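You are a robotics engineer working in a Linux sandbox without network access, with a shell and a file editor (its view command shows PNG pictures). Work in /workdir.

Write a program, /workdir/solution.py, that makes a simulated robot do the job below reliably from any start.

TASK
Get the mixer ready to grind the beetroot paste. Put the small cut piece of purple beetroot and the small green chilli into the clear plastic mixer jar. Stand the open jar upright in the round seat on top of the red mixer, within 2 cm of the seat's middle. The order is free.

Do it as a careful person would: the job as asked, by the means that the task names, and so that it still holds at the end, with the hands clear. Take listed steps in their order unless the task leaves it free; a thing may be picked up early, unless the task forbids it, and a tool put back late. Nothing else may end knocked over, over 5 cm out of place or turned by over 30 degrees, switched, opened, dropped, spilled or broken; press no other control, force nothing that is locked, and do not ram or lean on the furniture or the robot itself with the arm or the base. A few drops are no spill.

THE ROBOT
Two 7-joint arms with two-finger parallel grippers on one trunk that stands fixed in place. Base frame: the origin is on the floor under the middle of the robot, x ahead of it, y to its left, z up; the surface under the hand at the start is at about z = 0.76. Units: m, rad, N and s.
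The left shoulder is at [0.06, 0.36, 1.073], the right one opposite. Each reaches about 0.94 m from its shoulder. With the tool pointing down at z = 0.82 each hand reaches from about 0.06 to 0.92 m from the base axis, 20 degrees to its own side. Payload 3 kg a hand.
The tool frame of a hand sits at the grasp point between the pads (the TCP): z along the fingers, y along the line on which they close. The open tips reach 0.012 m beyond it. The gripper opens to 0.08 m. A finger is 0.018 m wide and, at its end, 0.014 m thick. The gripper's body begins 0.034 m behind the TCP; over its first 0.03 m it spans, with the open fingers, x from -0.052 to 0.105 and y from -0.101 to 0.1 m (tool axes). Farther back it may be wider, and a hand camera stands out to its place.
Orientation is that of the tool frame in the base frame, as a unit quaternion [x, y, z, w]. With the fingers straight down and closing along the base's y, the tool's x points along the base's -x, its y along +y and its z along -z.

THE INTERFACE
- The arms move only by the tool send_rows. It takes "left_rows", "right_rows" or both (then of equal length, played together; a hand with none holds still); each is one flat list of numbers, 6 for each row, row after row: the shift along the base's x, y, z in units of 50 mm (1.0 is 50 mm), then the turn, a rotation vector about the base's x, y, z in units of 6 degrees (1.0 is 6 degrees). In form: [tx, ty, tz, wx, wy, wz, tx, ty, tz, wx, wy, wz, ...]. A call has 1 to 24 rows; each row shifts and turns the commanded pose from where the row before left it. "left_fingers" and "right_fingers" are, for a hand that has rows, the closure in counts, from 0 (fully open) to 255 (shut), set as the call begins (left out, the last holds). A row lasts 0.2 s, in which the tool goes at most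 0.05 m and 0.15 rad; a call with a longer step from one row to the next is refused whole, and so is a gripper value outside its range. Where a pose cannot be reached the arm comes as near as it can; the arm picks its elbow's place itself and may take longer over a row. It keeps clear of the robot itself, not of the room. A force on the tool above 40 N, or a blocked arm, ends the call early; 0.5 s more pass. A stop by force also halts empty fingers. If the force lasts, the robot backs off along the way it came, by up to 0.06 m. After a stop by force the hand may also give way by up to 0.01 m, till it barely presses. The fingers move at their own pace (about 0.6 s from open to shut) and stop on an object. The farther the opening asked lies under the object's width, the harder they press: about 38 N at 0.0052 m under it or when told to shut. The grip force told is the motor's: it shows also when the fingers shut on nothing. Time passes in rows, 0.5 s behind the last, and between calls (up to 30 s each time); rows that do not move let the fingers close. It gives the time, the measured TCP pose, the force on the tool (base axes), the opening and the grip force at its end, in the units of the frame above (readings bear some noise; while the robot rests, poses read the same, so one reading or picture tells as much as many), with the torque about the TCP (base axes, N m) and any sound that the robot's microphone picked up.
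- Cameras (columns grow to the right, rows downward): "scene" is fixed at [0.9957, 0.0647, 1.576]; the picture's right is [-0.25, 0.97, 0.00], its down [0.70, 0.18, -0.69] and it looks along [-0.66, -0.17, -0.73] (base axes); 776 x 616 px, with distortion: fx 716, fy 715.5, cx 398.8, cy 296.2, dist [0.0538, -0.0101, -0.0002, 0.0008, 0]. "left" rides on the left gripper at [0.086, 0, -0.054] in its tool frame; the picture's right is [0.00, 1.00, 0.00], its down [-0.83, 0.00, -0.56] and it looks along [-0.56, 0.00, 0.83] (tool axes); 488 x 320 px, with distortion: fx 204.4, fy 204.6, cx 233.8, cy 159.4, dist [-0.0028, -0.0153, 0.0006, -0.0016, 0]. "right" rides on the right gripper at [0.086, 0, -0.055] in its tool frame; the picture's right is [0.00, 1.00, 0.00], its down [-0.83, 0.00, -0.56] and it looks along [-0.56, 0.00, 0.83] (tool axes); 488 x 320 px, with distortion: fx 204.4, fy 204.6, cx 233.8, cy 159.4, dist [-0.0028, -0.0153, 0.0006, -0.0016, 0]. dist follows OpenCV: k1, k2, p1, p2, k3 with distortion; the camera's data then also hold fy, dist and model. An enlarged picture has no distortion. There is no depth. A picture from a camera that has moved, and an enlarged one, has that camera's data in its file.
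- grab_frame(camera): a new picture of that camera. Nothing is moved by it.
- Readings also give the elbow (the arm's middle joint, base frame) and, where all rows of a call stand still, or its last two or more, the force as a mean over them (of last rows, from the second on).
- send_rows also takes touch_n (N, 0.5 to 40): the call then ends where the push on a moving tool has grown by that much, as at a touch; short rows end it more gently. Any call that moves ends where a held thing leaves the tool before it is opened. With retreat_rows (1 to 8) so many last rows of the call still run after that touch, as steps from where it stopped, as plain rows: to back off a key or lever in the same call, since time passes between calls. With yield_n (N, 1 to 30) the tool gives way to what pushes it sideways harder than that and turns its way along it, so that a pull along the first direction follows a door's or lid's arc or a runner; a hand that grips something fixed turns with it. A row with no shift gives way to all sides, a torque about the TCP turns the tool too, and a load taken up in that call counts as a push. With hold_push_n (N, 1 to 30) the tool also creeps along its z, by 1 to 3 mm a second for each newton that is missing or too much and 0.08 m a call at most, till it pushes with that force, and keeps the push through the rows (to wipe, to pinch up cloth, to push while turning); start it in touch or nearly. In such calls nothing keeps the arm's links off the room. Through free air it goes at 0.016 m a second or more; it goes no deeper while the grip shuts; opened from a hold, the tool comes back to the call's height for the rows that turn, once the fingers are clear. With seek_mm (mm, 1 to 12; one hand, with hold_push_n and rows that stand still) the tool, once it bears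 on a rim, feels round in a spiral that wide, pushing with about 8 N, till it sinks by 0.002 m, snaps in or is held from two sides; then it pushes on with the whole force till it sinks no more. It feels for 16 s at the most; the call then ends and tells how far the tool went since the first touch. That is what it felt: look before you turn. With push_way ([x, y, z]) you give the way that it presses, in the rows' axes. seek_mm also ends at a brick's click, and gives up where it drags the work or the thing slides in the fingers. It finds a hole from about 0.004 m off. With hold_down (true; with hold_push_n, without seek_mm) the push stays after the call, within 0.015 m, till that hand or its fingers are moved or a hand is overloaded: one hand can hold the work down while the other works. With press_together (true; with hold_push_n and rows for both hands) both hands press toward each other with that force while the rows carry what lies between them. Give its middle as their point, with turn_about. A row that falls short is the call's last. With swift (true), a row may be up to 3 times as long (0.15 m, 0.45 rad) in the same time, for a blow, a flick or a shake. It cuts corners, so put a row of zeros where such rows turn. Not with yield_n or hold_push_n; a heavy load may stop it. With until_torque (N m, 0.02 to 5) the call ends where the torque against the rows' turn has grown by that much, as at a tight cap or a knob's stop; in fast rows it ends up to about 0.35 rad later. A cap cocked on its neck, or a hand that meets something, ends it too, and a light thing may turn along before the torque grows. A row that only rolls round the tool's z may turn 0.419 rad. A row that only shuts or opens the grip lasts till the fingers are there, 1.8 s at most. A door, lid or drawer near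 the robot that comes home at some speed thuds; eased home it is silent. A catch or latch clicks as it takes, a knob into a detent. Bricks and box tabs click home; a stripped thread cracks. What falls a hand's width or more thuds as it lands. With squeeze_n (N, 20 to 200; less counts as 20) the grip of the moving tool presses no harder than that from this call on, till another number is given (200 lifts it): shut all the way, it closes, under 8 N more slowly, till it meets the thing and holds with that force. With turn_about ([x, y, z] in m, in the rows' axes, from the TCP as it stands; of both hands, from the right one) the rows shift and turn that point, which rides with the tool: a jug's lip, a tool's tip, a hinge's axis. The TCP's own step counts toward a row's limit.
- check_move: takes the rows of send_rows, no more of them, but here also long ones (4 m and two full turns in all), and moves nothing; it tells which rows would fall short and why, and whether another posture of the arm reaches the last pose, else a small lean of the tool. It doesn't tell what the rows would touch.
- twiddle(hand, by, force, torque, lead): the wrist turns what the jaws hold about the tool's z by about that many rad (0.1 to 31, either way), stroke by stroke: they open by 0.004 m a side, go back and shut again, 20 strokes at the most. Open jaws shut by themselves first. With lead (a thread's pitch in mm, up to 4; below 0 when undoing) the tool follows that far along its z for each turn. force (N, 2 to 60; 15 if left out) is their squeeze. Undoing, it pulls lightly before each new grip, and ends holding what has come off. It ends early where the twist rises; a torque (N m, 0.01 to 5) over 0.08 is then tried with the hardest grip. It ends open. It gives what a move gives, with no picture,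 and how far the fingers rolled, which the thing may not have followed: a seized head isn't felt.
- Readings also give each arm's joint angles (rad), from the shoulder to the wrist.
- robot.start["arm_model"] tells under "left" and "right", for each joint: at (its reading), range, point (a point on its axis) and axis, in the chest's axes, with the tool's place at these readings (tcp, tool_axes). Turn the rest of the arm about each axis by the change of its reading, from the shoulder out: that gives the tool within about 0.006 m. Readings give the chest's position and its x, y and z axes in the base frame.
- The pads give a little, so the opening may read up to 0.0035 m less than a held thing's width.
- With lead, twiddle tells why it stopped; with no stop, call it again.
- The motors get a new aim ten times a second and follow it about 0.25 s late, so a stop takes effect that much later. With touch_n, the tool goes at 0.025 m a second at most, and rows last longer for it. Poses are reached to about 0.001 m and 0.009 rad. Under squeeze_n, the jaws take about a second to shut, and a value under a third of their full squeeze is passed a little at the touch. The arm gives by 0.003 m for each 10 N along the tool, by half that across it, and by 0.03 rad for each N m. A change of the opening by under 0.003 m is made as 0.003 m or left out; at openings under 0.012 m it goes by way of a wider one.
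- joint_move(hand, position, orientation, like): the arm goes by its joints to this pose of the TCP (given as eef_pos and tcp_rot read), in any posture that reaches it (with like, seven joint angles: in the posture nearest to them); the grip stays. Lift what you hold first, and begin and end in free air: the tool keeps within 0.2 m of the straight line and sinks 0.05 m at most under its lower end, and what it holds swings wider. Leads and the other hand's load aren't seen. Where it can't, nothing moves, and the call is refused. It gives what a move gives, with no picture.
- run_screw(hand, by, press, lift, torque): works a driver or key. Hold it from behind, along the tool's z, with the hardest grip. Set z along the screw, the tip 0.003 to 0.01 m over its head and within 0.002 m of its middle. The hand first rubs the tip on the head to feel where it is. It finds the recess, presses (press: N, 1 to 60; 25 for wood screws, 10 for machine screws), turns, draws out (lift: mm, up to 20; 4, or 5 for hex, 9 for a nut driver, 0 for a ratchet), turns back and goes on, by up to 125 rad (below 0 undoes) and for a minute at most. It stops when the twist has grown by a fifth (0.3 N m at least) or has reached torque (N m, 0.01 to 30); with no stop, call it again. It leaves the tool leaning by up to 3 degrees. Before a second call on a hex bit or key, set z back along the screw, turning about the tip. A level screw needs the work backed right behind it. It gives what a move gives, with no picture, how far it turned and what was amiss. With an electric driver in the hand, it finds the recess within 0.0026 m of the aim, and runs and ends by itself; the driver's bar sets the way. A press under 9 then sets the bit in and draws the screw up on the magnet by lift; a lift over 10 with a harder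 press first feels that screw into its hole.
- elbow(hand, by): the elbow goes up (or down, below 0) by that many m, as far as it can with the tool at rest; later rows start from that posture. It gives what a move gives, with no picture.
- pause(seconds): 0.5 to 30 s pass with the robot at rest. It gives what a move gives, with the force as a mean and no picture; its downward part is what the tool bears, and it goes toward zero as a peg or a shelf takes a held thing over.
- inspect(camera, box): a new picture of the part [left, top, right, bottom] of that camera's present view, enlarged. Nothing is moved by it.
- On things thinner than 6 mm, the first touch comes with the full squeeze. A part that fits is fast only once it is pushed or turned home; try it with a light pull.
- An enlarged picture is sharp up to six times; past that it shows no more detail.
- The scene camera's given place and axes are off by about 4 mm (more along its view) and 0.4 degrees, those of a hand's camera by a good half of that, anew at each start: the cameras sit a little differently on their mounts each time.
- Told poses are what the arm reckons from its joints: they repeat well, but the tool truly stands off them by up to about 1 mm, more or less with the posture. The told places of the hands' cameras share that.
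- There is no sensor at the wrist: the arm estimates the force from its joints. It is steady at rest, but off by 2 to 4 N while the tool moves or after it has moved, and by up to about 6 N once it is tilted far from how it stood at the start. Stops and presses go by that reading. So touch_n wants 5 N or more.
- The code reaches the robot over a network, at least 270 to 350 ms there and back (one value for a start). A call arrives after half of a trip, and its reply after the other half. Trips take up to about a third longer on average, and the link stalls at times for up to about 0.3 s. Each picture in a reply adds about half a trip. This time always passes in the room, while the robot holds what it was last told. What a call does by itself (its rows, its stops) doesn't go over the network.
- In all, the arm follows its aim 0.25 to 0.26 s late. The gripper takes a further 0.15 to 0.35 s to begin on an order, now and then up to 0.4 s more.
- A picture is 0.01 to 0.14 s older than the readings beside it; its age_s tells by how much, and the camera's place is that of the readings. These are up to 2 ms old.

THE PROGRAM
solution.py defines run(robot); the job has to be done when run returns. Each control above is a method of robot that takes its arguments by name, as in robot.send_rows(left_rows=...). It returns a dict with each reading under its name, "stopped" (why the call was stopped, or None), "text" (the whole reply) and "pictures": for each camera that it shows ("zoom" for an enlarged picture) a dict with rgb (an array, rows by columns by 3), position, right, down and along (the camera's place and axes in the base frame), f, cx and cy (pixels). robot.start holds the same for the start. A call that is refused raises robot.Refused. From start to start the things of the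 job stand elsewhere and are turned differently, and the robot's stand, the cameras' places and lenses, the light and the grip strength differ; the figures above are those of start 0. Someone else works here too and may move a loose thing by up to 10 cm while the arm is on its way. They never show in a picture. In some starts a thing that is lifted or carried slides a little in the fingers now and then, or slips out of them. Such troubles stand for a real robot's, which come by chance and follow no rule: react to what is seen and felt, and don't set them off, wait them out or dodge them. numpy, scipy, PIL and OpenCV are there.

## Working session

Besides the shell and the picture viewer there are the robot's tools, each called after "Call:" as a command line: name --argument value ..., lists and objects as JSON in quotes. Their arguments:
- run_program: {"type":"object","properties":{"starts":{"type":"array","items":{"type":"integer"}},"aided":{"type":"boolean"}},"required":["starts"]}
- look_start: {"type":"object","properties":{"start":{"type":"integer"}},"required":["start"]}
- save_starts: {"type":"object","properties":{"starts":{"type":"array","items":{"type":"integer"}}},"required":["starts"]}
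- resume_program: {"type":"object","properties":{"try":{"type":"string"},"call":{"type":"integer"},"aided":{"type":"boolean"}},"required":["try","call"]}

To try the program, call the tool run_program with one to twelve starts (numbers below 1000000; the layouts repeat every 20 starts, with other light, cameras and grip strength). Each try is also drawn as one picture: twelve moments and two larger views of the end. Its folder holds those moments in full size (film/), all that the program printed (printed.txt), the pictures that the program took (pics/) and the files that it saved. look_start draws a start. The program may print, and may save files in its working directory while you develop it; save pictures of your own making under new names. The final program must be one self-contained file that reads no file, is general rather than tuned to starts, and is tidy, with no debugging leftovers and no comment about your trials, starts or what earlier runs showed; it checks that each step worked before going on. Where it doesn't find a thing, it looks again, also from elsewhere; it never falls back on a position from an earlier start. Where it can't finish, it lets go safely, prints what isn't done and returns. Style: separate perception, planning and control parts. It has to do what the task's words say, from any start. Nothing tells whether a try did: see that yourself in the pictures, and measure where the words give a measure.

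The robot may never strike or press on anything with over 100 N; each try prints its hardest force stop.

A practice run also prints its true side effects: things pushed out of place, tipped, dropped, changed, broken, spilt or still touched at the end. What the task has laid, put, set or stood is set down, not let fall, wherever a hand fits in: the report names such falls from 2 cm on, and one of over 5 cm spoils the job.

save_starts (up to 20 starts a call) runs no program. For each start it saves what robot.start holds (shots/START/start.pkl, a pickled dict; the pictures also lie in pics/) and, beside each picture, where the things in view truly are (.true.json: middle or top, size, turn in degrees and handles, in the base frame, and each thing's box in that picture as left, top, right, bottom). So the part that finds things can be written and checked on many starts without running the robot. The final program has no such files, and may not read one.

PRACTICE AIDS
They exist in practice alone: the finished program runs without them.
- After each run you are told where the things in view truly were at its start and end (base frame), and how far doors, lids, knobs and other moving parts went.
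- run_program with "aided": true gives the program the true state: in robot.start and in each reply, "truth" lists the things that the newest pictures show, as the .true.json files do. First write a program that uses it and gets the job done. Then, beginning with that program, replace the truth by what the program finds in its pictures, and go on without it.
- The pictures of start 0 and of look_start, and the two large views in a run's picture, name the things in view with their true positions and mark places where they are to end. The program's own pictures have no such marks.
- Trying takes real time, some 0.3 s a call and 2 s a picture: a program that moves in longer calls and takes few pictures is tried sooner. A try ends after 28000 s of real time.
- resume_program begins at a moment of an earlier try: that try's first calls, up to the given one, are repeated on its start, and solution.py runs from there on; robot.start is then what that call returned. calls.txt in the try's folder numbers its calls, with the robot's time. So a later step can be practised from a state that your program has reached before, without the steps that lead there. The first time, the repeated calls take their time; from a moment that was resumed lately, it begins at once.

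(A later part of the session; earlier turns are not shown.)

View /workdir/out/m1.png

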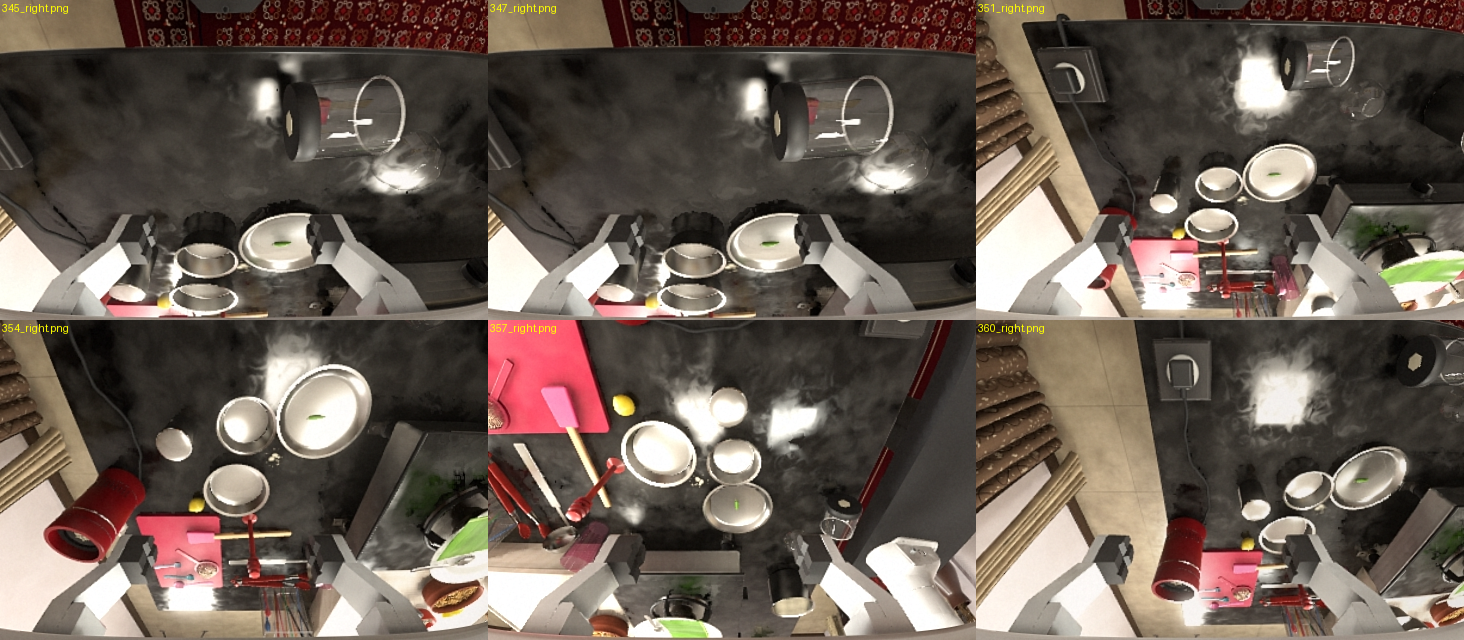

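Call:
run_program --starts '[20,21,22,23,24,25,26,27,28,29,30,31]'

```text
start 20: the program ran to its end; ended at 201 s after 110 calls; force stops 0; side effects: none; picture: runs/008_start20/film.png
truly, at the start (base frame, m): beetroot piece middle [0.58, 0.2, 0.772], turned 90.0 degrees; mixer jar middle [0.383, 0.015, 0.802], turned 34.0 degrees; green chilli middle [0.582, 0.16, 0.768], turned 93.0 degrees; mixer seat top [0.626, -0.253, 0.91], turned 177.0 degrees; mixer safety pin middle [0.627, -0.23, 0.909], slid to -0.0 (shut 0.0, open 0.004); mixer drive coupling middle [0.626, -0.253, 0.907], turned to 0.0 degrees (shut 0.0, open 360.0); banana leaf middle [0.709, 0.453, 0.95], its own corners [[0.77, 0.351, 0.954], [0.752, 0.564, 0.955], [0.648, 0.555, 0.959], [0.666, 0.342, 0.958]], 100% lying open; mini mixer middle [0.626, -0.253, 0.845], turned 177.0 degrees; mixer knob middle [0.623, -0.31, 0.839], turned to 0.0 degrees (shut 0.0, open 60.0); canister lid middle [0.61, -0.1, 0.832], turned 90.0 degrees; white plate middle [0.735, 0.453, 0.944], turned 90.0 degrees; steel spoon middle [0.784, 0.379, 0.953], turned 92.0 degrees; big burner knob middle [0.56, 0.453, 0.843], turned to 0.0 degrees (shut 0.0, open 160.0); mixer plug middle [0.355, -0.24, 0.794], turned 90.0 degrees; mixer cord middle [0.518, -0.279, 0.771]; mixer jar lid middle [0.4, 0.3, 0.781], turned 90.0 degrees
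truly, at the end (base frame, m): beetroot piece middle [0.634, -0.259, 0.936], turned 12.0 degrees; mixer jar middle [0.627, -0.252, 0.953], turned 34.0 degrees; green chilli middle [0.621, -0.229, 0.926], turned 29.0 degrees; mixer seat top [0.626, -0.253, 0.91], turned 177.0 degrees; big burner knob middle [0.56, 0.453, 0.843], turned to 0.0 degrees (shut 0.0, open 160.0); mixer rotor middle [0.627, -0.252, 0.927], turned to -0.1 degrees (shut 0.0, open 360.0); batter tub middle [0.4, 0.5, 0.813], turned 90.0 degrees; white plate middle [0.735, 0.453, 0.944], turned 90.0 degrees; mixer jar lid middle [0.4, 0.3, 0.781], turned 90.0 degrees; mixer knob middle [0.623, -0.31, 0.839], turned to 0.0 degrees (shut 0.0, open 60.0); mixer plug middle [0.355, -0.24, 0.794], turned 90.0 degrees; mini mixer middle [0.626, -0.253, 0.845], turned 177.0 degrees; mixer cord middle [0.518, -0.279, 0.771]; steel spoon middle [0.784, 0.379, 0.953], turned 92.0 degrees
truly, parts that move: mixer safety pin slides from 0 (shut) to 4 (open) mm: -0 at the start, -0 to 2.4 on the way, 2.4 at the end; mixer drive coupling turns from 0 (shut) to 360 (open) degrees: 0 at the start, 0 to 0 on the way, 0 at the end; mixer knob turns from 0 (shut) to 60 (open) degrees: 0 at the start, 0 to 0 on the way, 0 at the end; big burner knob turns from 0 (shut) to 160 (open) degrees: 0 at the start, 0 to 0 on the way, 0 at the end; mixer rotor turns from 0 (shut) to 360 (open) degrees: 0 at the start, -0.1 to 0 on the way, -0.1 at the end
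Done: the jar stands in the mixer's seat with the beetroot and the chilli in it

start 21: the program ran to its end; ended at 198 s after 108 calls; force stops 0; side effects: none; picture: runs/008_start21/film.png
truly, at the start (base frame, m): beetroot piece middle [0.63, 0.15, 0.772], turned 90.0 degrees; mixer jar middle [0.453, -0.079, 0.802], turned 68.0 degrees; green chilli middle [0.632, 0.111, 0.768], turned 93.0 degrees; mixer seat top [0.647, -0.288, 0.91], turned -16.0 degrees; banana leaf middle [0.759, 0.403, 0.95], its own corners [[0.82, 0.301, 0.954], [0.802, 0.514, 0.955], [0.698, 0.505, 0.959], [0.716, 0.292, 0.958]], 100% lying open; white plate middle [0.785, 0.403, 0.944], turned 90.0 degrees; steel spoon middle [0.834, 0.329, 0.953], turned 92.0 degrees; mixer safety pin middle [0.641, -0.31, 0.909], slid to -0.0 (shut 0.0, open 0.004); mixer drive coupling middle [0.647, -0.288, 0.907], turned to 0.0 degrees (shut 0.0, open 360.0); big burner knob middle [0.61, 0.403, 0.843], turned to 0.0 degrees (shut 0.0, open 160.0); mini mixer middle [0.647, -0.288, 0.845], turned -16.0 degrees; mixer knob middle [0.663, -0.232, 0.839], turned to 0.0 degrees (shut 0.0, open 60.0); mixer plug middle [0.405, -0.29, 0.794], turned 90.0 degrees; canister lid middle [0.66, -0.15, 0.832], turned 90.0 degrees; mixer jar lid middle [0.45, 0.25, 0.781], turned 90.0 degrees; small steel plate middle [0.63, 0.12, 0.769], turned 90.0 degrees
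truly, at the end (base frame, m): beetroot piece middle [0.656, -0.288, 0.936], turned -10.0 degrees; mixer jar middle [0.648, -0.288, 0.953], turned 68.0 degrees; green chilli middle [0.667, -0.307, 0.927], turned 39.0 degrees; mixer seat top [0.647, -0.288, 0.91], turned -16.0 degrees; mixer rotor middle [0.648, -0.288, 0.927], turned to 0.1 degrees (shut 0.0, open 360.0); batter tub middle [0.45, 0.45, 0.813], turned 90.0 degrees; big burner knob middle [0.61, 0.403, 0.843], turned to 0.0 degrees (shut 0.0, open 160.0); mixer plug middle [0.405, -0.29, 0.794], turned 90.0 degrees; banana leaf middle [0.759, 0.403, 0.95], its own corners [[0.82, 0.301, 0.954], [0.802, 0.514, 0.955], [0.698, 0.505, 0.959], [0.716, 0.292, 0.958]], 100% lying open; mixer jar lid middle [0.45, 0.25, 0.781], turned 90.0 degrees; mini mixer middle [0.647, -0.288, 0.845], turned -16.0 degrees; white plate middle [0.785, 0.403, 0.944], turned 90.0 degrees; mixer knob middle [0.663, -0.232, 0.839], turned to 0.0 degrees (shut 0.0, open 60.0); mixer cord middle [0.557, -0.21, 0.769]
truly, parts that move: mixer safety pin slides from 0 (shut) to 4 (open) mm: -0 at the start, -0 to 2.4 on the way, 2.4 at the end; mixer drive coupling turns from 0 (shut) to 360 (open) degrees: 0 at the start, 0 to 0 on the way, 0 at the end; big burner knob turns from 0 (shut) to 160 (open) degrees: 0 at the start, 0 to 0 on the way, 0 at the end; mixer knob turns from 0 (shut) to 60 (open) degrees: 0 at the start, 0 to 0 on the way, 0 at the end; mixer rotor turns from 0 (shut) to 360 (open) degrees: 0 at the start, 0 to 0.1 on the way, 0.1 at the end
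Done: the jar stands in the mixer's seat with the beetroot and the chilli in it

start 22: the program ran to its end; ended at 191 s after 111 calls; force stops 0; side effects: none; picture: runs/008_start22/film.png
truly, at the start (base frame, m): beetroot piece middle [0.68, 0.1, 0.772], turned 90.0 degrees; mixer jar middle [0.463, -0.049, 0.802], turned 177.0 degrees; green chilli middle [0.682, 0.06, 0.768], turned 93.0 degrees; mixer seat top [0.614, -0.321, 0.91], turned -84.0 degrees; mixer safety pin middle [0.591, -0.323, 0.909], slid to -0.0 (shut 0.0, open 0.004); banana leaf middle [0.809, 0.353, 0.95], its own corners [[0.871, 0.251, 0.954], [0.852, 0.464, 0.955], [0.748, 0.455, 0.959], [0.766, 0.242, 0.958]], 100% lying open; mixer drive coupling middle [0.614, -0.321, 0.907], turned to 0.0 degrees (shut 0.0, open 360.0); big burner knob middle [0.66, 0.353, 0.843], turned to 0.0 degrees (shut 0.0, open 160.0); white plate middle [0.835, 0.353, 0.944], turned 90.0 degrees; steel spoon middle [0.884, 0.278, 0.953], turned 92.0 degrees; mixer jar lid middle [0.5, 0.2, 0.781], turned 90.0 degrees; batter tub middle [0.5, 0.4, 0.813], turned 90.0 degrees; mini mixer middle [0.614, -0.321, 0.845], turned -84.0 degrees; mixer plug middle [0.455, -0.34, 0.794], turned 90.0 degrees; mixer knob middle [0.671, -0.315, 0.839], turned to 0.0 degrees (shut 0.0, open 60.0); canister lid middle [0.71, -0.2, 0.832], turned 90.0 degrees
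truly, at the end (base frame, m): beetroot piece middle [0.617, -0.322, 0.938], turned 0.0 degrees; mixer jar middle [0.615, -0.322, 0.953], turned 177.0 degrees; green chilli middle [0.618, -0.339, 0.928], turned -1.0 degrees; mixer seat top [0.614, -0.321, 0.91], turned -84.0 degrees; mixer rotor middle [0.615, -0.322, 0.927], turned to 0.0 degrees (shut 0.0, open 360.0); batter tub middle [0.5, 0.4, 0.813], turned 90.0 degrees; mixer plug middle [0.455, -0.34, 0.794], turned 90.0 degrees; mini mixer middle [0.614, -0.321, 0.845], turned -84.0 degrees; big burner knob middle [0.66, 0.353, 0.843], turned to 0.0 degrees (shut 0.0, open 160.0); mixer knob middle [0.671, -0.315, 0.839], turned to 0.0 degrees (shut 0.0, open 60.0); mixer jar lid middle [0.5, 0.2, 0.781], turned 90.0 degrees; banana leaf middle [0.809, 0.353, 0.95], its own corners [[0.871, 0.251, 0.954], [0.852, 0.464, 0.955], [0.748, 0.455, 0.959], [0.766, 0.242, 0.958]], 100% lying open; mixer cord middle [0.609, -0.264, 0.771]
truly, parts that move: mixer safety pin slides from 0 (shut) to 4 (open) mm: -0 at the start, -0 to 2.4 on the way, 2.4 at the end; mixer drive coupling turns from 0 (shut) to 360 (open) degrees: 0 at the start, 0 to 0 on the way, 0 at the end; big burner knob turns from 0 (shut) to 160 (open) degrees: 0 at the start, 0 to 0 on the way, 0 at the end; mixer knob turns from 0 (shut) to 60 (open) degrees: 0 at the start, 0 to 0 on the way, 0 at the end; mixer rotor turns from 0 (shut) to 360 (open) degrees: 0 at the start, 0 to 0 on the way, 0 at the end
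Done: the jar stands in the mixer's seat with the beetroot and the chilli in it

start 23: the program ran to its end; ended at 200 s after 111 calls; force stops 0; side effects: none; picture: runs/008_start23/film.png
truly, at the start (base frame, m): beetroot piece middle [0.68, 0.15, 0.772], turned 90.0 degrees; mixer jar middle [0.47, -0.083, 0.802], turned 176.0 degrees; green chilli middle [0.682, 0.111, 0.768], turned 93.0 degrees; mixer seat top [0.644, -0.314, 0.91], turned -176.0 degrees; mixer safety pin middle [0.643, -0.291, 0.909], slid to -0.0 (shut 0.0, open 0.004); mixer drive coupling middle [0.644, -0.314, 0.907], turned to 0.0 degrees (shut 0.0, open 360.0); banana leaf middle [0.809, 0.403, 0.95], its own corners [[0.87, 0.302, 0.954], [0.852, 0.514, 0.955], [0.748, 0.505, 0.959], [0.766, 0.292, 0.958]], 100% lying open; steel spoon middle [0.884, 0.329, 0.953], turned 92.0 degrees; white plate middle [0.835, 0.403, 0.944], turned 90.0 degrees; big burner knob middle [0.66, 0.403, 0.843], turned to 0.0 degrees (shut 0.0, open 160.0); small steel plate middle [0.68, 0.12, 0.769], turned 90.0 degrees; mini mixer middle [0.644, -0.314, 0.845], turned -176.0 degrees; mixer knob middle [0.648, -0.371, 0.839], turned to 0.0 degrees (shut 0.0, open 60.0); mixer jar lid middle [0.5, 0.25, 0.781], turned 90.0 degrees; mixer plug middle [0.455, -0.29, 0.794], turned 90.0 degrees; mixer cord middle [0.572, -0.318, 0.79]
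truly, at the end (base frame, m): beetroot piece middle [0.654, -0.296, 0.931], turned -2.0 degrees; mixer jar middle [0.645, -0.313, 0.953], turned 176.0 degrees; green chilli middle [0.649, -0.325, 0.927], turned 8.0 degrees; mixer seat top [0.644, -0.314, 0.91], turned -176.0 degrees; mixer rotor middle [0.645, -0.313, 0.927], turned to -0.0 degrees (shut 0.0, open 360.0); batter tub middle [0.5, 0.45, 0.813], turned 90.0 degrees; mixer plug middle [0.455, -0.29, 0.794], turned 90.0 degrees; mixer knob middle [0.648, -0.371, 0.839], turned to 0.0 degrees (shut 0.0, open 60.0); big burner knob middle [0.66, 0.403, 0.843], turned to 0.0 degrees (shut 0.0, open 160.0); mini mixer middle [0.644, -0.314, 0.845], turned -176.0 degrees; mixer cord middle [0.572, -0.318, 0.79]; mixer jar lid middle [0.5, 0.25, 0.781], turned 90.0 degrees; banana leaf middle [0.809, 0.403, 0.95], its own corners [[0.87, 0.302, 0.954], [0.852, 0.514, 0.955], [0.748, 0.505, 0.959], [0.766, 0.292, 0.958]], 100% lying open
truly, parts that move: mixer safety pin slides from 0 (shut) to 4 (open) mm: -0 at the start, -0 to 2.4 on the way, 2.4 at the end; mixer drive coupling turns from 0 (shut) to 360 (open) degrees: 0 at the start, 0 to 0 on the way, 0 at the end; big burner knob turns from 0 (shut) to 160 (open) degrees: 0 at the start, 0 to 0 on the way, 0 at the end; mixer knob turns from 0 (shut) to 60 (open) degrees: 0 at the start, 0 to 0 on the way, 0 at the end; mixer rotor turns from 0 (shut) to 360 (open) degrees: 0 at the start, 0 to 0 on the way, -0 at the end
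Done: the jar stands in the mixer's seat with the beetroot and the chilli in it

start 24: the program ran to its end; ended at 205 s after 113 calls; force stops 0; side effects: none; picture: runs/008_start24/film.png
truly, at the start (base frame, m): beetroot piece middle [0.63, 0.1, 0.772], turned 90.0 degrees; mixer jar middle [0.381, -0.094, 0.802], turned -35.0 degrees; green chilli middle [0.632, 0.06, 0.768], turned 93.0 degrees; mixer seat top [0.528, -0.258, 0.91], turned -40.0 degrees; mixer drive coupling middle [0.528, -0.258, 0.907], turned to 0.0 degrees (shut 0.0, open 360.0); mixer safety pin middle [0.513, -0.275, 0.909], slid to -0.0 (shut 0.0, open 0.004); mixer knob middle [0.566, -0.214, 0.839], turned to 0.0 degrees (shut 0.0, open 60.0); mini mixer middle [0.528, -0.258, 0.845], turned -40.0 degrees; canister lid middle [0.66, -0.2, 0.832], turned 90.0 degrees; steel canister middle [0.66, -0.2, 0.797], turned 90.0 degrees; mixer cord middle [0.59, -0.319, 0.773]; banana leaf middle [0.759, 0.353, 0.95], its own corners [[0.821, 0.251, 0.954], [0.802, 0.464, 0.955], [0.698, 0.455, 0.959], [0.716, 0.242, 0.958]], 100% lying open; mixer plug middle [0.405, -0.34, 0.794], turned 90.0 degrees; white plate middle [0.785, 0.353, 0.944], turned 90.0 degrees; steel spoon middle [0.834, 0.278, 0.953], turned 92.0 degrees; big burner knob middle [0.61, 0.353, 0.843], turned to 0.0 degrees (shut 0.0, open 160.0)
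truly, at the end (base frame, m): beetroot piece middle [0.527, -0.27, 0.935], turned -20.0 degrees; mixer jar middle [0.53, -0.258, 0.953], turned -35.0 degrees; green chilli middle [0.53, -0.284, 0.927], turned -2.0 degrees; mixer seat top [0.528, -0.258, 0.91], turned -40.0 degrees; mixer rotor middle [0.53, -0.258, 0.927], turned to 0.2 degrees (shut 0.0, open 360.0); batter tub middle [0.45, 0.4, 0.813], turned 90.0 degrees; mixer plug middle [0.405, -0.34, 0.794], turned 90.0 degrees; big burner knob middle [0.61, 0.353, 0.843], turned to 0.0 degrees (shut 0.0, open 160.0); mini mixer middle [0.528, -0.258, 0.845], turned -40.0 degrees; mixer knob middle [0.566, -0.214, 0.839], turned to 0.0 degrees (shut 0.0, open 60.0); banana leaf middle [0.759, 0.353, 0.95], its own corners [[0.821, 0.251, 0.954], [0.802, 0.464, 0.955], [0.698, 0.455, 0.959], [0.716, 0.242, 0.958]], 100% lying open; mixer cord middle [0.59, -0.319, 0.773]; mixer jar lid middle [0.45, 0.2, 0.781], turned 90.0 degrees; white plate middle [0.785, 0.353, 0.944], turned 90.0 degrees; canister lid middle [0.66, -0.2, 0.832], turned 90.0 degrees
truly, parts that move: mixer drive coupling turns from 0 (shut) to 360 (open) degrees: 0 at the start, 0 to 0 on the way, 0 at the end; mixer safety pin slides from 0 (shut) to 4 (open) mm: -0 at the start, -0 to 2.4 on the way, 2.4 at the end; mixer knob turns from 0 (shut) to 60 (open) degrees: 0 at the start, 0 to 0 on the way, 0 at the end; big burner knob turns from 0 (shut) to 160 (open) degrees: 0 at the start, 0 to 0 on the way, 0 at the end; mixer rotor turns from 0 (shut) to 360 (open) degrees: 0 at the start, 0 to 0.2 on the way, 0.2 at the end
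Done: the jar stands in the mixer's seat with the beetroot and the chilli in it

start 25: the program ran to its end; ended at 230 s after 122 calls; force stops 0; side effects: none; picture: runs/008_start25/film.png
truly, at the start (base frame, m): beetroot piece middle [0.63, 0.15, 0.772], turned 90.0 degrees; mixer jar middle [0.445, 0.118, 0.802], turned -108.0 degrees; green chilli middle [0.632, 0.111, 0.768], turned 93.0 degrees; mixer seat top [0.566, -0.275, 0.91], turned -173.0 degrees; mixer safety pin middle [0.563, -0.252, 0.909], slid to -0.0 (shut 0.0, open 0.004); mixer drive coupling middle [0.566, -0.275, 0.907], turned to 0.0 degrees (shut 0.0, open 360.0); banana leaf middle [0.759, 0.403, 0.95], its own corners [[0.82, 0.301, 0.954], [0.802, 0.514, 0.955], [0.698, 0.505, 0.959], [0.716, 0.292, 0.958]], 100% lying open; white plate middle [0.785, 0.403, 0.944], turned 90.0 degrees; mini mixer middle [0.566, -0.275, 0.845], turned -173.0 degrees; big burner knob middle [0.61, 0.403, 0.843], turned to 0.0 degrees (shut 0.0, open 160.0); steel spoon middle [0.834, 0.329, 0.953], turned 92.0 degrees; canister lid middle [0.66, -0.15, 0.832], turned 90.0 degrees; mixer cord middle [0.501, -0.322, 0.809]; mixer plug middle [0.405, -0.29, 0.794], turned 90.0 degrees; batter tub middle [0.45, 0.45, 0.813], turned 90.0 degrees; steel canister middle [0.66, -0.15, 0.797], turned 90.0 degrees
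truly, at the end (base frame, m): beetroot piece middle [0.575, -0.277, 0.936], turned -3.0 degrees; mixer jar middle [0.568, -0.275, 0.953], turned -109.0 degrees; green chilli middle [0.576, -0.301, 0.927], turned 16.0 degrees; mixer seat top [0.566, -0.275, 0.91], turned -173.0 degrees; mixer rotor middle [0.568, -0.275, 0.927], turned to -0.0 degrees (shut 0.0, open 360.0); batter tub middle [0.45, 0.45, 0.813], turned 90.0 degrees; mixer knob middle [0.573, -0.332, 0.839], turned to 0.0 degrees (shut 0.0, open 60.0); big burner knob middle [0.61, 0.403, 0.843], turned to 0.0 degrees (shut 0.0, open 160.0); mixer cord middle [0.501, -0.322, 0.809]; mixer plug middle [0.405, -0.29, 0.794], turned 90.0 degrees; mini mixer middle [0.566, -0.275, 0.845], turned -173.0 degrees; banana leaf middle [0.759, 0.403, 0.95], its own corners [[0.82, 0.301, 0.954], [0.802, 0.514, 0.955], [0.698, 0.505, 0.959], [0.716, 0.292, 0.958]], 100% lying open; mixer jar lid middle [0.45, 0.25, 0.781], turned 90.0 degrees; white plate middle [0.785, 0.403, 0.944], turned 90.0 degrees
truly, parts that move: mixer safety pin slides from 0 (shut) to 4 (open) mm: -0 at the start, -0 to 2.4 on the way, 2.4 at the end; mixer drive coupling turns from 0 (shut) to 360 (open) degrees: 0 at the start, 0 to 0 on the way, 0 at the end; big burner knob turns from 0 (shut) to 160 (open) degrees: 0 at the start, 0 to 0 on the way, 0 at the end; mixer rotor turns from 0 (shut) to 360 (open) degrees: 0 at the start, -0.1 to 0 on the way, -0 at the end; mixer knob turns from 0 (shut) to 60 (open) degrees: 0 at the start, 0 to 0 on the way, 0 at the end
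green chilli: it has moved; looking again
Done: the jar stands in the mixer's seat with the beetroot and the chilli in it

start 26: the program ran to its end; ended at 282 s after 149 calls; force stops 0; side effects: none; picture: runs/008_start26/film.png
truly, at the start (base frame, m): beetroot piece middle [0.58, 0.15, 0.772], turned 90.0 degrees; mixer jar middle [0.301, -0.009, 0.802], turned 177.0 degrees; green chilli middle [0.582, 0.11, 0.768], turned 93.0 degrees; mixer seat top [0.553, -0.298, 0.91], turned 76.0 degrees; mixer drive coupling middle [0.553, -0.298, 0.907], turned to 0.0 degrees (shut 0.0, open 360.0); mixer safety pin middle [0.575, -0.303, 0.909], slid to -0.0 (shut 0.0, open 0.004); banana leaf middle [0.709, 0.403, 0.95], its own corners [[0.771, 0.301, 0.954], [0.752, 0.514, 0.955], [0.648, 0.505, 0.959], [0.666, 0.292, 0.958]], 100% lying open; steel spoon middle [0.784, 0.328, 0.953], turned 92.0 degrees; white plate middle [0.735, 0.403, 0.944], turned 90.0 degrees; canister lid middle [0.61, -0.15, 0.832], turned 90.0 degrees; mixer knob middle [0.497, -0.284, 0.839], turned to 0.0 degrees (shut 0.0, open 60.0); mini mixer middle [0.553, -0.298, 0.845], turned 76.0 degrees; steel canister middle [0.61, -0.15, 0.797], turned 90.0 degrees; big burner knob middle [0.56, 0.403, 0.843], turned to 0.0 degrees (shut 0.0, open 160.0); mixer cord middle [0.428, -0.225, 0.771]; mixer plug middle [0.355, -0.29, 0.794], turned 90.0 degrees
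truly, at the end (base frame, m): beetroot piece middle [0.549, -0.299, 0.938], turned 175.0 degrees; mixer jar middle [0.554, -0.298, 0.953], turned 177.0 degrees; green chilli middle [0.552, -0.295, 0.948], turned -5.0 degrees; mixer seat top [0.553, -0.298, 0.91], turned 76.0 degrees; mixer rotor middle [0.554, -0.298, 0.927], turned to 0.0 degrees (shut 0.0, open 360.0); big burner knob middle [0.56, 0.403, 0.843], turned to 0.0 degrees (shut 0.0, open 160.0); mixer knob middle [0.497, -0.284, 0.839], turned to 0.0 degrees (shut 0.0, open 60.0); batter tub middle [0.4, 0.45, 0.813], turned 90.0 degrees; banana leaf middle [0.709, 0.403, 0.95], its own corners [[0.771, 0.301, 0.954], [0.752, 0.514, 0.955], [0.648, 0.505, 0.959], [0.666, 0.292, 0.958]], 100% lying open; mini mixer middle [0.553, -0.298, 0.845], turned 76.0 degrees; mixer plug middle [0.355, -0.29, 0.794], turned 90.0 degrees; white plate middle [0.735, 0.403, 0.944], turned 90.0 degrees; mixer jar lid middle [0.4, 0.25, 0.781], turned 90.0 degrees; steel spoon middle [0.784, 0.328, 0.953], turned 92.0 degrees; mixer cord middle [0.428, -0.225, 0.771]; canister lid middle [0.61, -0.15, 0.832], turned 90.0 degrees
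truly, parts that move: mixer drive coupling turns from 0 (shut) to 360 (open) degrees: 0 at the start, 0 to 0 on the way, 0 at the end; mixer safety pin slides from 0 (shut) to 4 (open) mm: -0 at the start, -0 to 2.4 on the way, 2.4 at the end; mixer knob turns from 0 (shut) to 60 (open) degrees: 0 at the start, 0 to 0 on the way, 0 at the end; big burner knob turns from 0 (shut) to 160 (open) degrees: 0 at the start, 0 to 0 on the way, 0 at the end; mixer rotor turns from 0 (shut) to 360 (open) degrees: 0 at the start, 0 to 0 on the way, 0 at the end
beetroot piece: the load slipped out of the fingers
Done: the jar stands in the mixer's seat with the beetroot and the chilli in it

start 27: the program ran to its end; ended at 204 s after 111 calls; force stops 0; side effects: none; picture: runs/008_start27/film.png
truly, at the start (base frame, m): beetroot piece middle [0.63, 0.15, 0.772], turned 90.0 degrees; mixer jar middle [0.443, 0.094, 0.802], turned -46.0 degrees; green chilli middle [0.632, 0.11, 0.768], turned 93.0 degrees; mixer seat top [0.724, -0.294, 0.91], turned 40.0 degrees; banana leaf middle [0.759, 0.403, 0.95], its own corners [[0.821, 0.301, 0.954], [0.802, 0.514, 0.955], [0.698, 0.505, 0.959], [0.716, 0.292, 0.958]], 100% lying open; white plate middle [0.785, 0.403, 0.944], turned 90.0 degrees; steel spoon middle [0.834, 0.328, 0.953], turned 92.0 degrees; big burner knob middle [0.61, 0.403, 0.843], turned to 0.0 degrees (shut 0.0, open 160.0); canister lid middle [0.66, -0.15, 0.832], turned 90.0 degrees; mixer drive coupling middle [0.724, -0.294, 0.907], turned to 0.0 degrees (shut 0.0, open 360.0); mixer safety pin middle [0.739, -0.312, 0.909], slid to -0.0 (shut 0.0, open 0.004); mixer knob middle [0.687, -0.25, 0.839], turned to 0.0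 degrees (shut 0.0, open 60.0); steel canister middle [0.66, -0.15, 0.797], turned 90.0 degrees; mixer plug middle [0.405, -0.29, 0.794], turned 90.0 degrees; mixer cord middle [0.559, -0.22, 0.769]; mixer jar lid middle [0.45, 0.25, 0.781], turned 90.0 degrees
truly, at the end (base frame, m): beetroot piece middle [0.721, -0.3, 0.936], turned -9.0 degrees; mixer jar middle [0.726, -0.293, 0.953], turned -46.0 degrees; green chilli middle [0.723, -0.321, 0.928], turned -1.0 degrees; mixer seat top [0.724, -0.294, 0.91], turned 40.0 degrees; batter tub middle [0.45, 0.45, 0.813], turned 90.0 degrees; big burner knob middle [0.61, 0.403, 0.843], turned to 0.0 degrees (shut 0.0, open 160.0); mixer plug middle [0.405, -0.29, 0.794], turned 90.0 degrees; banana leaf middle [0.759, 0.403, 0.95], its own corners [[0.821, 0.301, 0.954], [0.802, 0.514, 0.955], [0.698, 0.505, 0.959], [0.716, 0.292, 0.958]], 100% lying open; mixer rotor middle [0.726, -0.293, 0.927], turned to 0.1 degrees (shut 0.0, open 360.0); mixer jar lid middle [0.45, 0.25, 0.781], turned 90.0 degrees; white plate middle [0.785, 0.403, 0.944], turned 90.0 degrees; mixer knob middle [0.687, -0.25, 0.839], turned to 0.0 degrees (shut 0.0, open 60.0); mixer cord middle [0.559, -0.22, 0.769]; mini mixer middle [0.724, -0.294, 0.845], turned 40.0 degrees
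truly, parts that move: big burner knob turns from 0 (shut) to 160 (open) degrees: 0 at the start, 0 to 0 on the way, 0 at the end; mixer drive coupling turns from 0 (shut) to 360 (open) degrees: 0 at the start, 0 to 0 on the way, 0 at the end; mixer safety pin slides from 0 (shut) to 4 (open) mm: -0 at the start, -0 to 2.4 on the way, 2.4 at the end; mixer knob turns from 0 (shut) to 60 (open) degrees: 0 at the start, 0 to 0 on the way, 0 at the end; mixer rotor turns from 0 (shut) to 360 (open) degrees: 0 at the start, 0 to 0.1 on the way, 0.1 at the end
Done: the jar stands in the mixer's seat with the beetroot and the chilli in it

start 28: the program ran to its end; ended at 235 s after 121 calls; force stops 0; side effects: none; picture: runs/008_start28/film.png
truly, at the start (base frame, m): beetroot piece middle [0.68, 0.1, 0.772], turned 90.0 degrees; mixer jar middle [0.423, 0.013, 0.802], turned 140.0 degrees; green chilli middle [0.682, 0.06, 0.768], turned 93.0 degrees; mixer seat top [0.748, -0.334, 0.91], turned 79.0 degrees; mixer drive coupling middle [0.748, -0.334, 0.907], turned to 0.0 degrees (shut 0.0, open 360.0); mixer safety pin middle [0.771, -0.339, 0.909], slid to -0.0 (shut 0.0, open 0.004); banana leaf middle [0.809, 0.353, 0.95], its own corners [[0.871, 0.251, 0.954], [0.852, 0.464, 0.955], [0.748, 0.455, 0.959], [0.766, 0.242, 0.958]], 100% lying open; mixer knob middle [0.691, -0.323, 0.839], turned to 0.0 degrees (shut 0.0, open 60.0); big burner knob middle [0.66, 0.353, 0.843], turned to 0.0 degrees (shut 0.0, open 160.0); canister lid middle [0.71, -0.2, 0.832], turned 90.0 degrees; white plate middle [0.835, 0.353, 0.944], turned 90.0 degrees; mini mixer middle [0.748, -0.334, 0.845], turned 79.0 degrees; steel spoon middle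 [0.884, 0.278, 0.953], turned 92.0 degrees; mixer jar lid middle [0.5, 0.2, 0.781], turned 90.0 degrees; steel canister middle [0.71, -0.2, 0.797], turned 90.0 degrees; mixer cord middle [0.582, -0.279, 0.769]
truly, at the end (base frame, m): beetroot piece middle [0.757, -0.326, 0.936], turned -8.0 degrees; mixer jar middle [0.75, -0.334, 0.953], turned 141.0 degrees; green chilli middle [0.757, -0.361, 0.927], turned 15.0 degrees; mixer seat top [0.748, -0.334, 0.91], turned 79.0 degrees; batter tub middle [0.5, 0.4, 0.813], turned 90.0 degrees; mixer plug middle [0.455, -0.34, 0.794], turned 90.0 degrees; big burner knob middle [0.66, 0.353, 0.843], turned to 0.0 degrees (shut 0.0, open 160.0); mixer rotor middle [0.75, -0.334, 0.927], turned to 0.0 degrees (shut 0.0, open 360.0); mixer knob middle [0.691, -0.323, 0.839], turned to 0.0 degrees (shut 0.0, open 60.0); mixer jar lid middle [0.5, 0.2, 0.781], turned 90.0 degrees; mixer cord middle [0.582, -0.279, 0.769]; banana leaf middle [0.809, 0.353, 0.95], its own corners [[0.871, 0.251, 0.954], [0.852, 0.464, 0.955], [0.748, 0.455, 0.959], [0.766, 0.242, 0.958]], 100% lying open
truly, parts that move: mixer drive coupling turns from 0 (shut) to 360 (open) degrees: 0 at the start, 0 to 0 on the way, -0 at the end; mixer safety pin slides from 0 (shut) to 4 (open) mm: -0 at the start, -0 to 2.4 on the way, 2.4 at the end; mixer knob turns from 0 (shut) to 60 (open) degrees: 0 at the start, 0 to 0 on the way, 0 at the end; big burner knob turns from 0 (shut) to 160 (open) degrees: 0 at the start, 0 to 0 on the way, 0 at the end; mixer rotor turns from 0 (shut) to 360 (open) degrees: 0 at the start, 0 to 0 on the way, 0 at the end
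green chilli: it has moved; looking again
Done: the jar stands in the mixer's seat with the beetroot and the chilli in it

start 29: the program ran to its end; ended at 209 s after 113 calls; force stops 0; side effects: none; picture: runs/008_start29/film.png
truly, at the start (base frame, m): beetroot piece middle [0.58, 0.1, 0.772], turned 90.0 degrees; mixer jar middle [0.355, -0.032, 0.802], turned 7.0 degrees; green chilli middle [0.582, 0.06, 0.768], turned 93.0 degrees; mixer seat top [0.551, -0.323, 0.91], turned -103.0 degrees; steel spoon middle [0.784, 0.278, 0.953], turned 92.0 degrees; banana leaf middle [0.709, 0.353, 0.95], its own corners [[0.771, 0.251, 0.954], [0.752, 0.464, 0.955], [0.648, 0.455, 0.959], [0.666, 0.242, 0.958]], 100% lying open; mixer drive coupling middle [0.551, -0.323, 0.907], turned to 0.0 degrees (shut 0.0, open 360.0); mixer safety pin middle [0.529, -0.318, 0.909], slid to -0.0 (shut 0.0, open 0.004); white plate middle [0.735, 0.353, 0.944], turned 90.0 degrees; mini mixer middle [0.551, -0.323, 0.845], turned -103.0 degrees; mixer knob middle [0.607, -0.336, 0.839], turned to 0.0 degrees (shut 0.0, open 60.0); big burner knob middle [0.56, 0.353, 0.843], turned to 0.0 degrees (shut 0.0, open 160.0); canister lid middle [0.61, -0.2, 0.832], turned 90.0 degrees; small steel plate middle [0.58, 0.07, 0.769], turned 90.0 degrees; steel canister middle [0.61, -0.2, 0.797], turned 90.0 degrees; mixer cord middle [0.535, -0.419, 0.787]
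truly, at the end (base frame, m): beetroot piece middle [0.555, -0.322, 0.938], turned -1.0 degrees; mixer jar middle [0.552, -0.323, 0.953], turned 7.0 degrees; green chilli middle [0.554, -0.321, 0.948], turned -1.0 degrees; mixer seat top [0.551, -0.323, 0.91], turned -103.0 degrees; mixer rotor middle [0.552, -0.323, 0.927], turned to -0.0 degrees (shut 0.0, open 360.0); big burner knob middle [0.56, 0.353, 0.843], turned to 0.0 degrees (shut 0.0, open 160.0); batter tub middle [0.4, 0.4, 0.813], turned 90.0 degrees; mini mixer middle [0.551, -0.323, 0.845], turned -103.0 degrees; banana leaf middle [0.709, 0.353, 0.95], its own corners [[0.771, 0.251, 0.954], [0.752, 0.464, 0.955], [0.648, 0.455, 0.959], [0.666, 0.242, 0.958]], 100% lying open; mixer plug middle [0.355, -0.34, 0.794], turned 90.0 degrees; mixer knob middle [0.607, -0.336, 0.839], turned to 0.0 degrees (shut 0.0, open 60.0); mixer cord middle [0.535, -0.419, 0.787]; white plate middle [0.735, 0.353, 0.944], turned 90.0 degrees; mixer jar lid middle [0.4, 0.2, 0.781], turned 90.0 degrees; canister lid middle [0.61, -0.2, 0.832], turned 90.0 degrees; steel spoon middle [0.784, 0.278, 0.953], turned 92.0 degrees
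truly, parts that move: mixer drive coupling turns from 0 (shut) to 360 (open) degrees: 0 at the start, 0 to 0 on the way, 0 at the end; mixer safety pin slides from 0 (shut) to 4 (open) mm: -0 at the start, -0 to 2.4 on the way, 2.4 at the end; mixer knob turns from 0 (shut) to 60 (open) degrees: 0 at the start, 0 to 0 on the way, 0 at the end; big burner knob turns from 0 (shut) to 160 (open) degrees: 0 at the start, 0 to 0 on the way, 0 at the end; mixer rotor turns from 0 (shut) to 360 (open) degrees: 0 at the start, 0 to 0 on the way, -0 at the end
Done: the jar stands in the mixer's seat with the beetroot and the chilli in it

start 30: the program ran to its end; ended at 202 s after 110 calls; force stops 0; side effects: none; picture: runs/008_start30/film.png
truly, at the start (base frame, m): beetroot piece middle [0.68, 0.15, 0.772], turned 90.0 degrees; mixer jar middle [0.503, 0.106, 0.802], turned -172.0 degrees; green chilli middle [0.682, 0.11, 0.768], turned 93.0 degrees; mixer seat top [0.71, -0.285, 0.91], turned -101.0 degrees; mixer safety pin middle [0.688, -0.281, 0.909], slid to -0.0 (shut 0.0, open 0.004); mixer drive coupling middle [0.71, -0.285, 0.907], turned to 0.0 degrees (shut 0.0, open 360.0); banana leaf middle [0.809, 0.403, 0.95], its own corners [[0.871, 0.301, 0.954], [0.852, 0.514, 0.955], [0.748, 0.505, 0.959], [0.766, 0.292, 0.958]], 100% lying open; mini mixer middle [0.71, -0.285, 0.845], turned -101.0 degrees; canister lid middle [0.71, -0.15, 0.832], turned 90.0 degrees; mixer knob middle [0.767, -0.296, 0.839], turned to 0.0 degrees (shut 0.0, open 60.0); big burner knob middle [0.66, 0.403, 0.843], turned to 0.0 degrees (shut 0.0, open 160.0); white plate middle [0.835, 0.403, 0.944], turned 90.0 degrees; steel canister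 middle [0.71, -0.15, 0.797], turned 90.0 degrees; steel spoon middle [0.884, 0.328, 0.953], turned 92.0 degrees; batter tub middle [0.5, 0.45, 0.813], turned 90.0 degrees; mixer cord middle [0.668, -0.356, 0.77]
truly, at the end (base frame, m): beetroot piece middle [0.713, -0.284, 0.938], turned -4.0 degrees; mixer jar middle [0.711, -0.285, 0.953], turned -172.0 degrees; green chilli middle [0.712, -0.308, 0.927], turned -6.0 degrees; mixer seat top [0.71, -0.285, 0.91], turned -101.0 degrees; batter tub middle [0.5, 0.45, 0.813], turned 90.0 degrees; mixer plug middle [0.455, -0.29, 0.794], turned 90.0 degrees; big burner knob middle [0.66, 0.403, 0.843], turned to 0.0 degrees (shut 0.0, open 160.0); mixer rotor middle [0.711, -0.285, 0.927], turned to 0.0 degrees (shut 0.0, open 360.0); mixer jar lid middle [0.5, 0.25, 0.781], turned 90.0 degrees; banana leaf middle [0.809, 0.403, 0.95], its own corners [[0.871, 0.301, 0.954], [0.852, 0.514, 0.955], [0.748, 0.505, 0.959], [0.766, 0.292, 0.958]], 100% lying open; mini mixer middle [0.71, -0.285, 0.845], turned -101.0 degrees
truly, parts that move: mixer safety pin slides from 0 (shut) to 4 (open) mm: -0 at the start, -0 to 2.4 on the way, 2.4 at the end; mixer drive coupling turns from 0 (shut) to 360 (open) degrees: 0 at the start, 0 to 0 on the way, 0 at the end; mixer knob turns from 0 (shut) to 60 (open) degrees: 0 at the start, 0 to 0 on the way, 0 at the end; big burner knob turns from 0 (shut) to 160 (open) degrees: 0 at the start, 0 to 0 on the way, 0 at the end; mixer rotor turns from 0 (shut) to 360 (open) degrees: 0 at the start, 0 to 0 on the way, 0 at the end
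Done: the jar stands in the mixer's seat with the beetroot and the chilli in it

start 31: the program ran to its end; ended at 206 s after 114 calls; force stops 0; side effects: none; picture: runs/008_start31/film.png
truly, at the start (base frame, m): beetroot piece middle [0.63, 0.15, 0.772], turned 90.0 degrees; mixer jar middle [0.406, -0.035, 0.802], turned -39.0 degrees; green chilli middle [0.632, 0.111, 0.768], turned 93.0 degrees; mixer seat top [0.678, -0.303, 0.91], turned -170.0 degrees; mixer safety pin middle [0.674, -0.28, 0.909], slid to -0.0 (shut 0.0, open 0.004); mixer drive coupling middle [0.678, -0.303, 0.907], turned to 0.0 degrees (shut 0.0, open 360.0); mini mixer middle [0.678, -0.303, 0.845], turned -170.0 degrees; mixer knob middle [0.688, -0.36, 0.839], turned to 0.0 degrees (shut 0.0, open 60.0); banana leaf middle [0.759, 0.403, 0.95], its own corners [[0.82, 0.301, 0.954], [0.802, 0.514, 0.955], [0.698, 0.505, 0.959], [0.716, 0.292, 0.958]], 100% lying open; canister lid middle [0.66, -0.15, 0.832], turned 90.0 degrees; steel spoon middle [0.834, 0.329, 0.953], turned 92.0 degrees; white plate middle [0.785, 0.403, 0.944], turned 90.0 degrees; mixer cord middle [0.572, -0.334, 0.772]; mixer plug middle [0.405, -0.29, 0.794], turned 90.0 degrees; steel canister middle [0.66, -0.15, 0.797], turned 90.0 degrees; big burner knob middle [0.61, 0.403, 0.843], turned to 0.0 degrees (shut 0.0, open 160.0)
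truly, at the end (base frame, m): beetroot piece middle [0.68, -0.289, 0.934], turned -34.0 degrees; mixer jar middle [0.679, -0.303, 0.953], turned -38.0 degrees; green chilli middle [0.69, -0.283, 0.927], turned -25.0 degrees; mixer seat top [0.678, -0.303, 0.91], turned -170.0 degrees; batter tub middle [0.45, 0.45, 0.813], turned 90.0 degrees; big burner knob middle [0.61, 0.403, 0.843], turned to 0.0 degrees (shut 0.0, open 160.0); mixer rotor middle [0.679, -0.303, 0.927], turned to 0.3 degrees (shut 0.0, open 360.0); mixer plug middle [0.405, -0.29, 0.794], turned 90.0 degrees; banana leaf middle [0.759, 0.403, 0.95], its own corners [[0.82, 0.301, 0.954], [0.802, 0.514, 0.955], [0.698, 0.505, 0.959], [0.716, 0.292, 0.958]], 100% lying open; mixer jar lid middle [0.45, 0.25, 0.781], turned 90.0 degrees; mixer knob middle [0.688, -0.36, 0.839], turned to 0.0 degrees (shut 0.0, open 60.0); mixer cord middle [0.572, -0.334, 0.772]; mini mixer middle [0.678, -0.303, 0.845], turned -170.0 degrees; white plate middle [0.785, 0.403, 0.944], turned 90.0 degrees
truly, parts that move: mixer safety pin slides from 0 (shut) to 4 (open) mm: -0 at the start, -0 to 2.4 on the way, 2.4 at the end; mixer drive coupling turns from 0 (shut) to 360 (open) degrees: 0 at the start, 0 to 0 on the way, 0 at the end; mixer knob turns from 0 (shut) to 60 (open) degrees: 0 at the start, 0 to 0 on the way, 0 at the end; big burner knob turns from 0 (shut) to 160 (open) degrees: 0 at the start, 0 to 0 on the way, 0 at the end; mixer rotor turns from 0 (shut) to 360 (open) degrees: 0 at the start, 0 to 0.3 on the way, 0.3 at the end
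Done: the jar stands in the mixer's seat with the beetroot and the chilli in it
```

```bash
cd /workdir && mkdir -p dev/v1 && cp src/*.py dev/v1/ && grep -n -B4 -A42 "held thing left" runs/008_start26/log.txt | cut -c1-170 | grep -v grab_frame | head -44; for s in 25 28; do grep "DBG join" runs/008_start$s/log.txt; done; grep -c . runs/008_*/log.txt | tr '\n' ' '
```

```text
28-  #26 t53 l [0.5796, 0.1481, 0.7808] o0.0303 F[-0.4, -0.4, -1.7] _pick_food/_close_on_food/move  
29-  #27 t55 l [0.5796, 0.1483, 0.7807] o0.0163 F[-0.3, -0.3, -1.7] _pick_food/_close_on_food/grip  
30-  #28 t56 l [0.5796, 0.1483, 0.7807] o0.0163 F[-0.4, -0.3, -1.7] _pick_food/_close_on_food/grip  
31-  #29 t58 l [0.5793, 0.1489, 0.9053] o0.0163 F[0.5, 0.1, -0.5] travel/rise/move  
32:  #30 t62 l [0.3605, 0.025, 0.905] o0.0081 F[0.8, 0.2, -0.8] _put_into_jar/travel/move stopped in row 13 (left hand): the held thing left the tool; the commanded pose 
33-beetroot piece: the load slipped out of the fingers
34-  #31 t63 l [0.3605, 0.0253, 1.0401] o0.0 F[-0.4, -1.1, -0.9] free_hands/rise/move  
35-  #32 t65 l [0.3004, -0.0091, 1.0397] o0.0 F[2.0, 0.2, -2.7] examine/travel/move  
37-  #34 t68 l [0.3002, -0.0089, 0.9282] o0.0 F[-0.4, -1.5, 1.6] examine/travel/move  
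40-  #37 t70 l [0.2995, -0.0082, 1.0407] o0.0 F[-1.0, -0.4, -2.5] travel/rise/move  
41-  #38 t72 l [0.3963, 0.0248, 1.0398] o0.0 F[-2.1, -1.4, -1.2] examine/travel/move  
42-  #39 t73 l [0.3952, 0.0249, 0.9998] o0.0 F[-1.1, -0.3, -0.7] examine/travel/move  
44-  #41 t78 l [0.3949, 0.0451, 0.9996] o0.0 F[-0.6, -1.1, -0.2] examine/travel/move  
46-  #43 t82 l [0.3762, 0.0454, 1.0005] o0.0 F[0.7, -1.1, -1.0] examine/travel/move  
48-DBG join beetroot piece ([0.3929, 0.0446, 0.7786], -159) [0.99, 1.0]
49-  #45 check_move  load/_pick_food/can_reach every row is in reach
50-  #46 t84 l [0.3762, 0.0454, 1.0005] o0.03 F[0.5, -1.2, -1.0] _pick_food/_close_on_food/set_opening  
51-  #47 t89 l [0.3842, 0.0451, 0.9738] o0.03 F[-0.2, -2.0, -0.3] _pick_food/_close_on_food/move  
52-  #48 t94 l [0.3926, 0.0452, 0.9496] o0.03 F[-0.3, -1.6, -0.5] _pick_food/_close_on_food/move  
53-  #49 t99 l [0.3927, 0.0451, 0.8586] o0.03 F[0.9, -1.7, 0.7] _pick_food/_close_on_food/lower  
55-  #51 t102 l [0.393, 0.0449, 0.8043] o0.03 F[-0.1, -0.3, -1.8] _pick_food/_close_on_food/lower  
57-  #53 t106 l [0.3933, 0.0453, 0.7853] o0.03 F[1.3, -1.0, 1.9] _pick_food/_close_on_food/lower  
58-  #54 t110 l [0.3929, 0.0452, 0.7724] o0.03 F[0.7, -0.3, 0.9] _pick_food/_close_on_food/lower stopped in row 11 (left hand): the force on the tool changed by as much a
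59-  #55 t110 l [0.3934, 0.0442, 0.7759] o0.03 F[0.9, 1.5, -0.1] _pick_food/_close_on_food/move  
60-  #56 t112 l [0.3932, 0.0443, 0.7769] o0.0159 F[0.1, 0.9, 1.1] _pick_food/_close_on_food/grip  
61-  #57 t113 l [0.3932, 0.0443, 0.7769] o0.0159 F[-0.1, 0.8, 1.5] _pick_food/_close_on_food/grip  
62-  #58 t116 l [0.3921, 0.0446, 0.9048] o0.0159 F[-0.5, 0.3, -2.8] travel/rise/move  
63-  #59 t120 l [0.3467, 0.0175, 0.9044] o0.0159 F[0.7, -0.4, -1.5] _put_into_jar/travel/move  
64-  #60 t124 l [0.3006, -0.0092, 0.9046] o0.0159 F[0.9, 0.5, -0.7] _put_into_jar/travel/move  
66-  #62 t126 l [0.2995, -0.0086, 0.8752] o0.0159 F[1.6, 0.4, 0.5] _put_into_jar/_hover_over_jar/move  
68-  #64 t130 l [0.3, -0.0085, 0.828] o0.0159 F[0.8, -0.8, 0.7] load/_put_into_jar/lower  
69-  #65 t131 l [0.3, -0.0084, 0.8281] o0.0211 F[0.9, -0.8, 0.7] load/_put_into_jar/set_opening  
70-  #66 t133 l [0.3, -0.0084, 0.8471] o0.0211 F[0.5, 0.1, -1.8] load/_put_into_jar/move  
71-  #67 t134 l [0.3001, -0.0085, 0.8471] o0.0311 F[0.1, -0.2, -1.3] load/_put_into_jar/set_opening  
72-  #68 t136 l [0.2992, -0.0087, 0.9282] o0.0311 F[0.7, -1.0, -2.2] load/_put_into_jar/move  
73-  #69 t137 l [0.3005, -0.0083, 0.9278] o0.0311 F[-0.7, -1.7, -1.0] examine/travel/move  
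DBG join beetroot piece ([0.6301, 0.149, 0.7782], 86) [0.76, 0.95]
DBG join green chilli ([0.6321, 0.1098, 0.7645], 93) [1.0, 0.89]
DBG join green chilli ([0.6623, 0.1118, 0.766], 83) [1.0, 0.94]
DBG join beetroot piece ([0.6816, 0.101, 0.7774], 92) [0.69, 0.95]
DBG join green chilli ([0.6839, 0.062, 0.7645], 95) [1.0, 0.99]
DBG join green chilli ([0.6593, 0.0946, 0.768], 94) [0.94, 0.84]
runs/008_start20/log.txt:122 runs/008_start21/log.txt:120 runs/008_start22/log.txt:124 runs/008_start23/log.txt:124 runs/008_start24/log.txt:126 runs/008_start25/log.txt:137 runs/008_start26/log.txt:164 runs/008_start27/log.txt:124 runs/008_start28/log.txt:136 runs/008_start29/log.txt:126 runs/008_start30/log.txt:123 runs/008_start31/log.txt:127 
```

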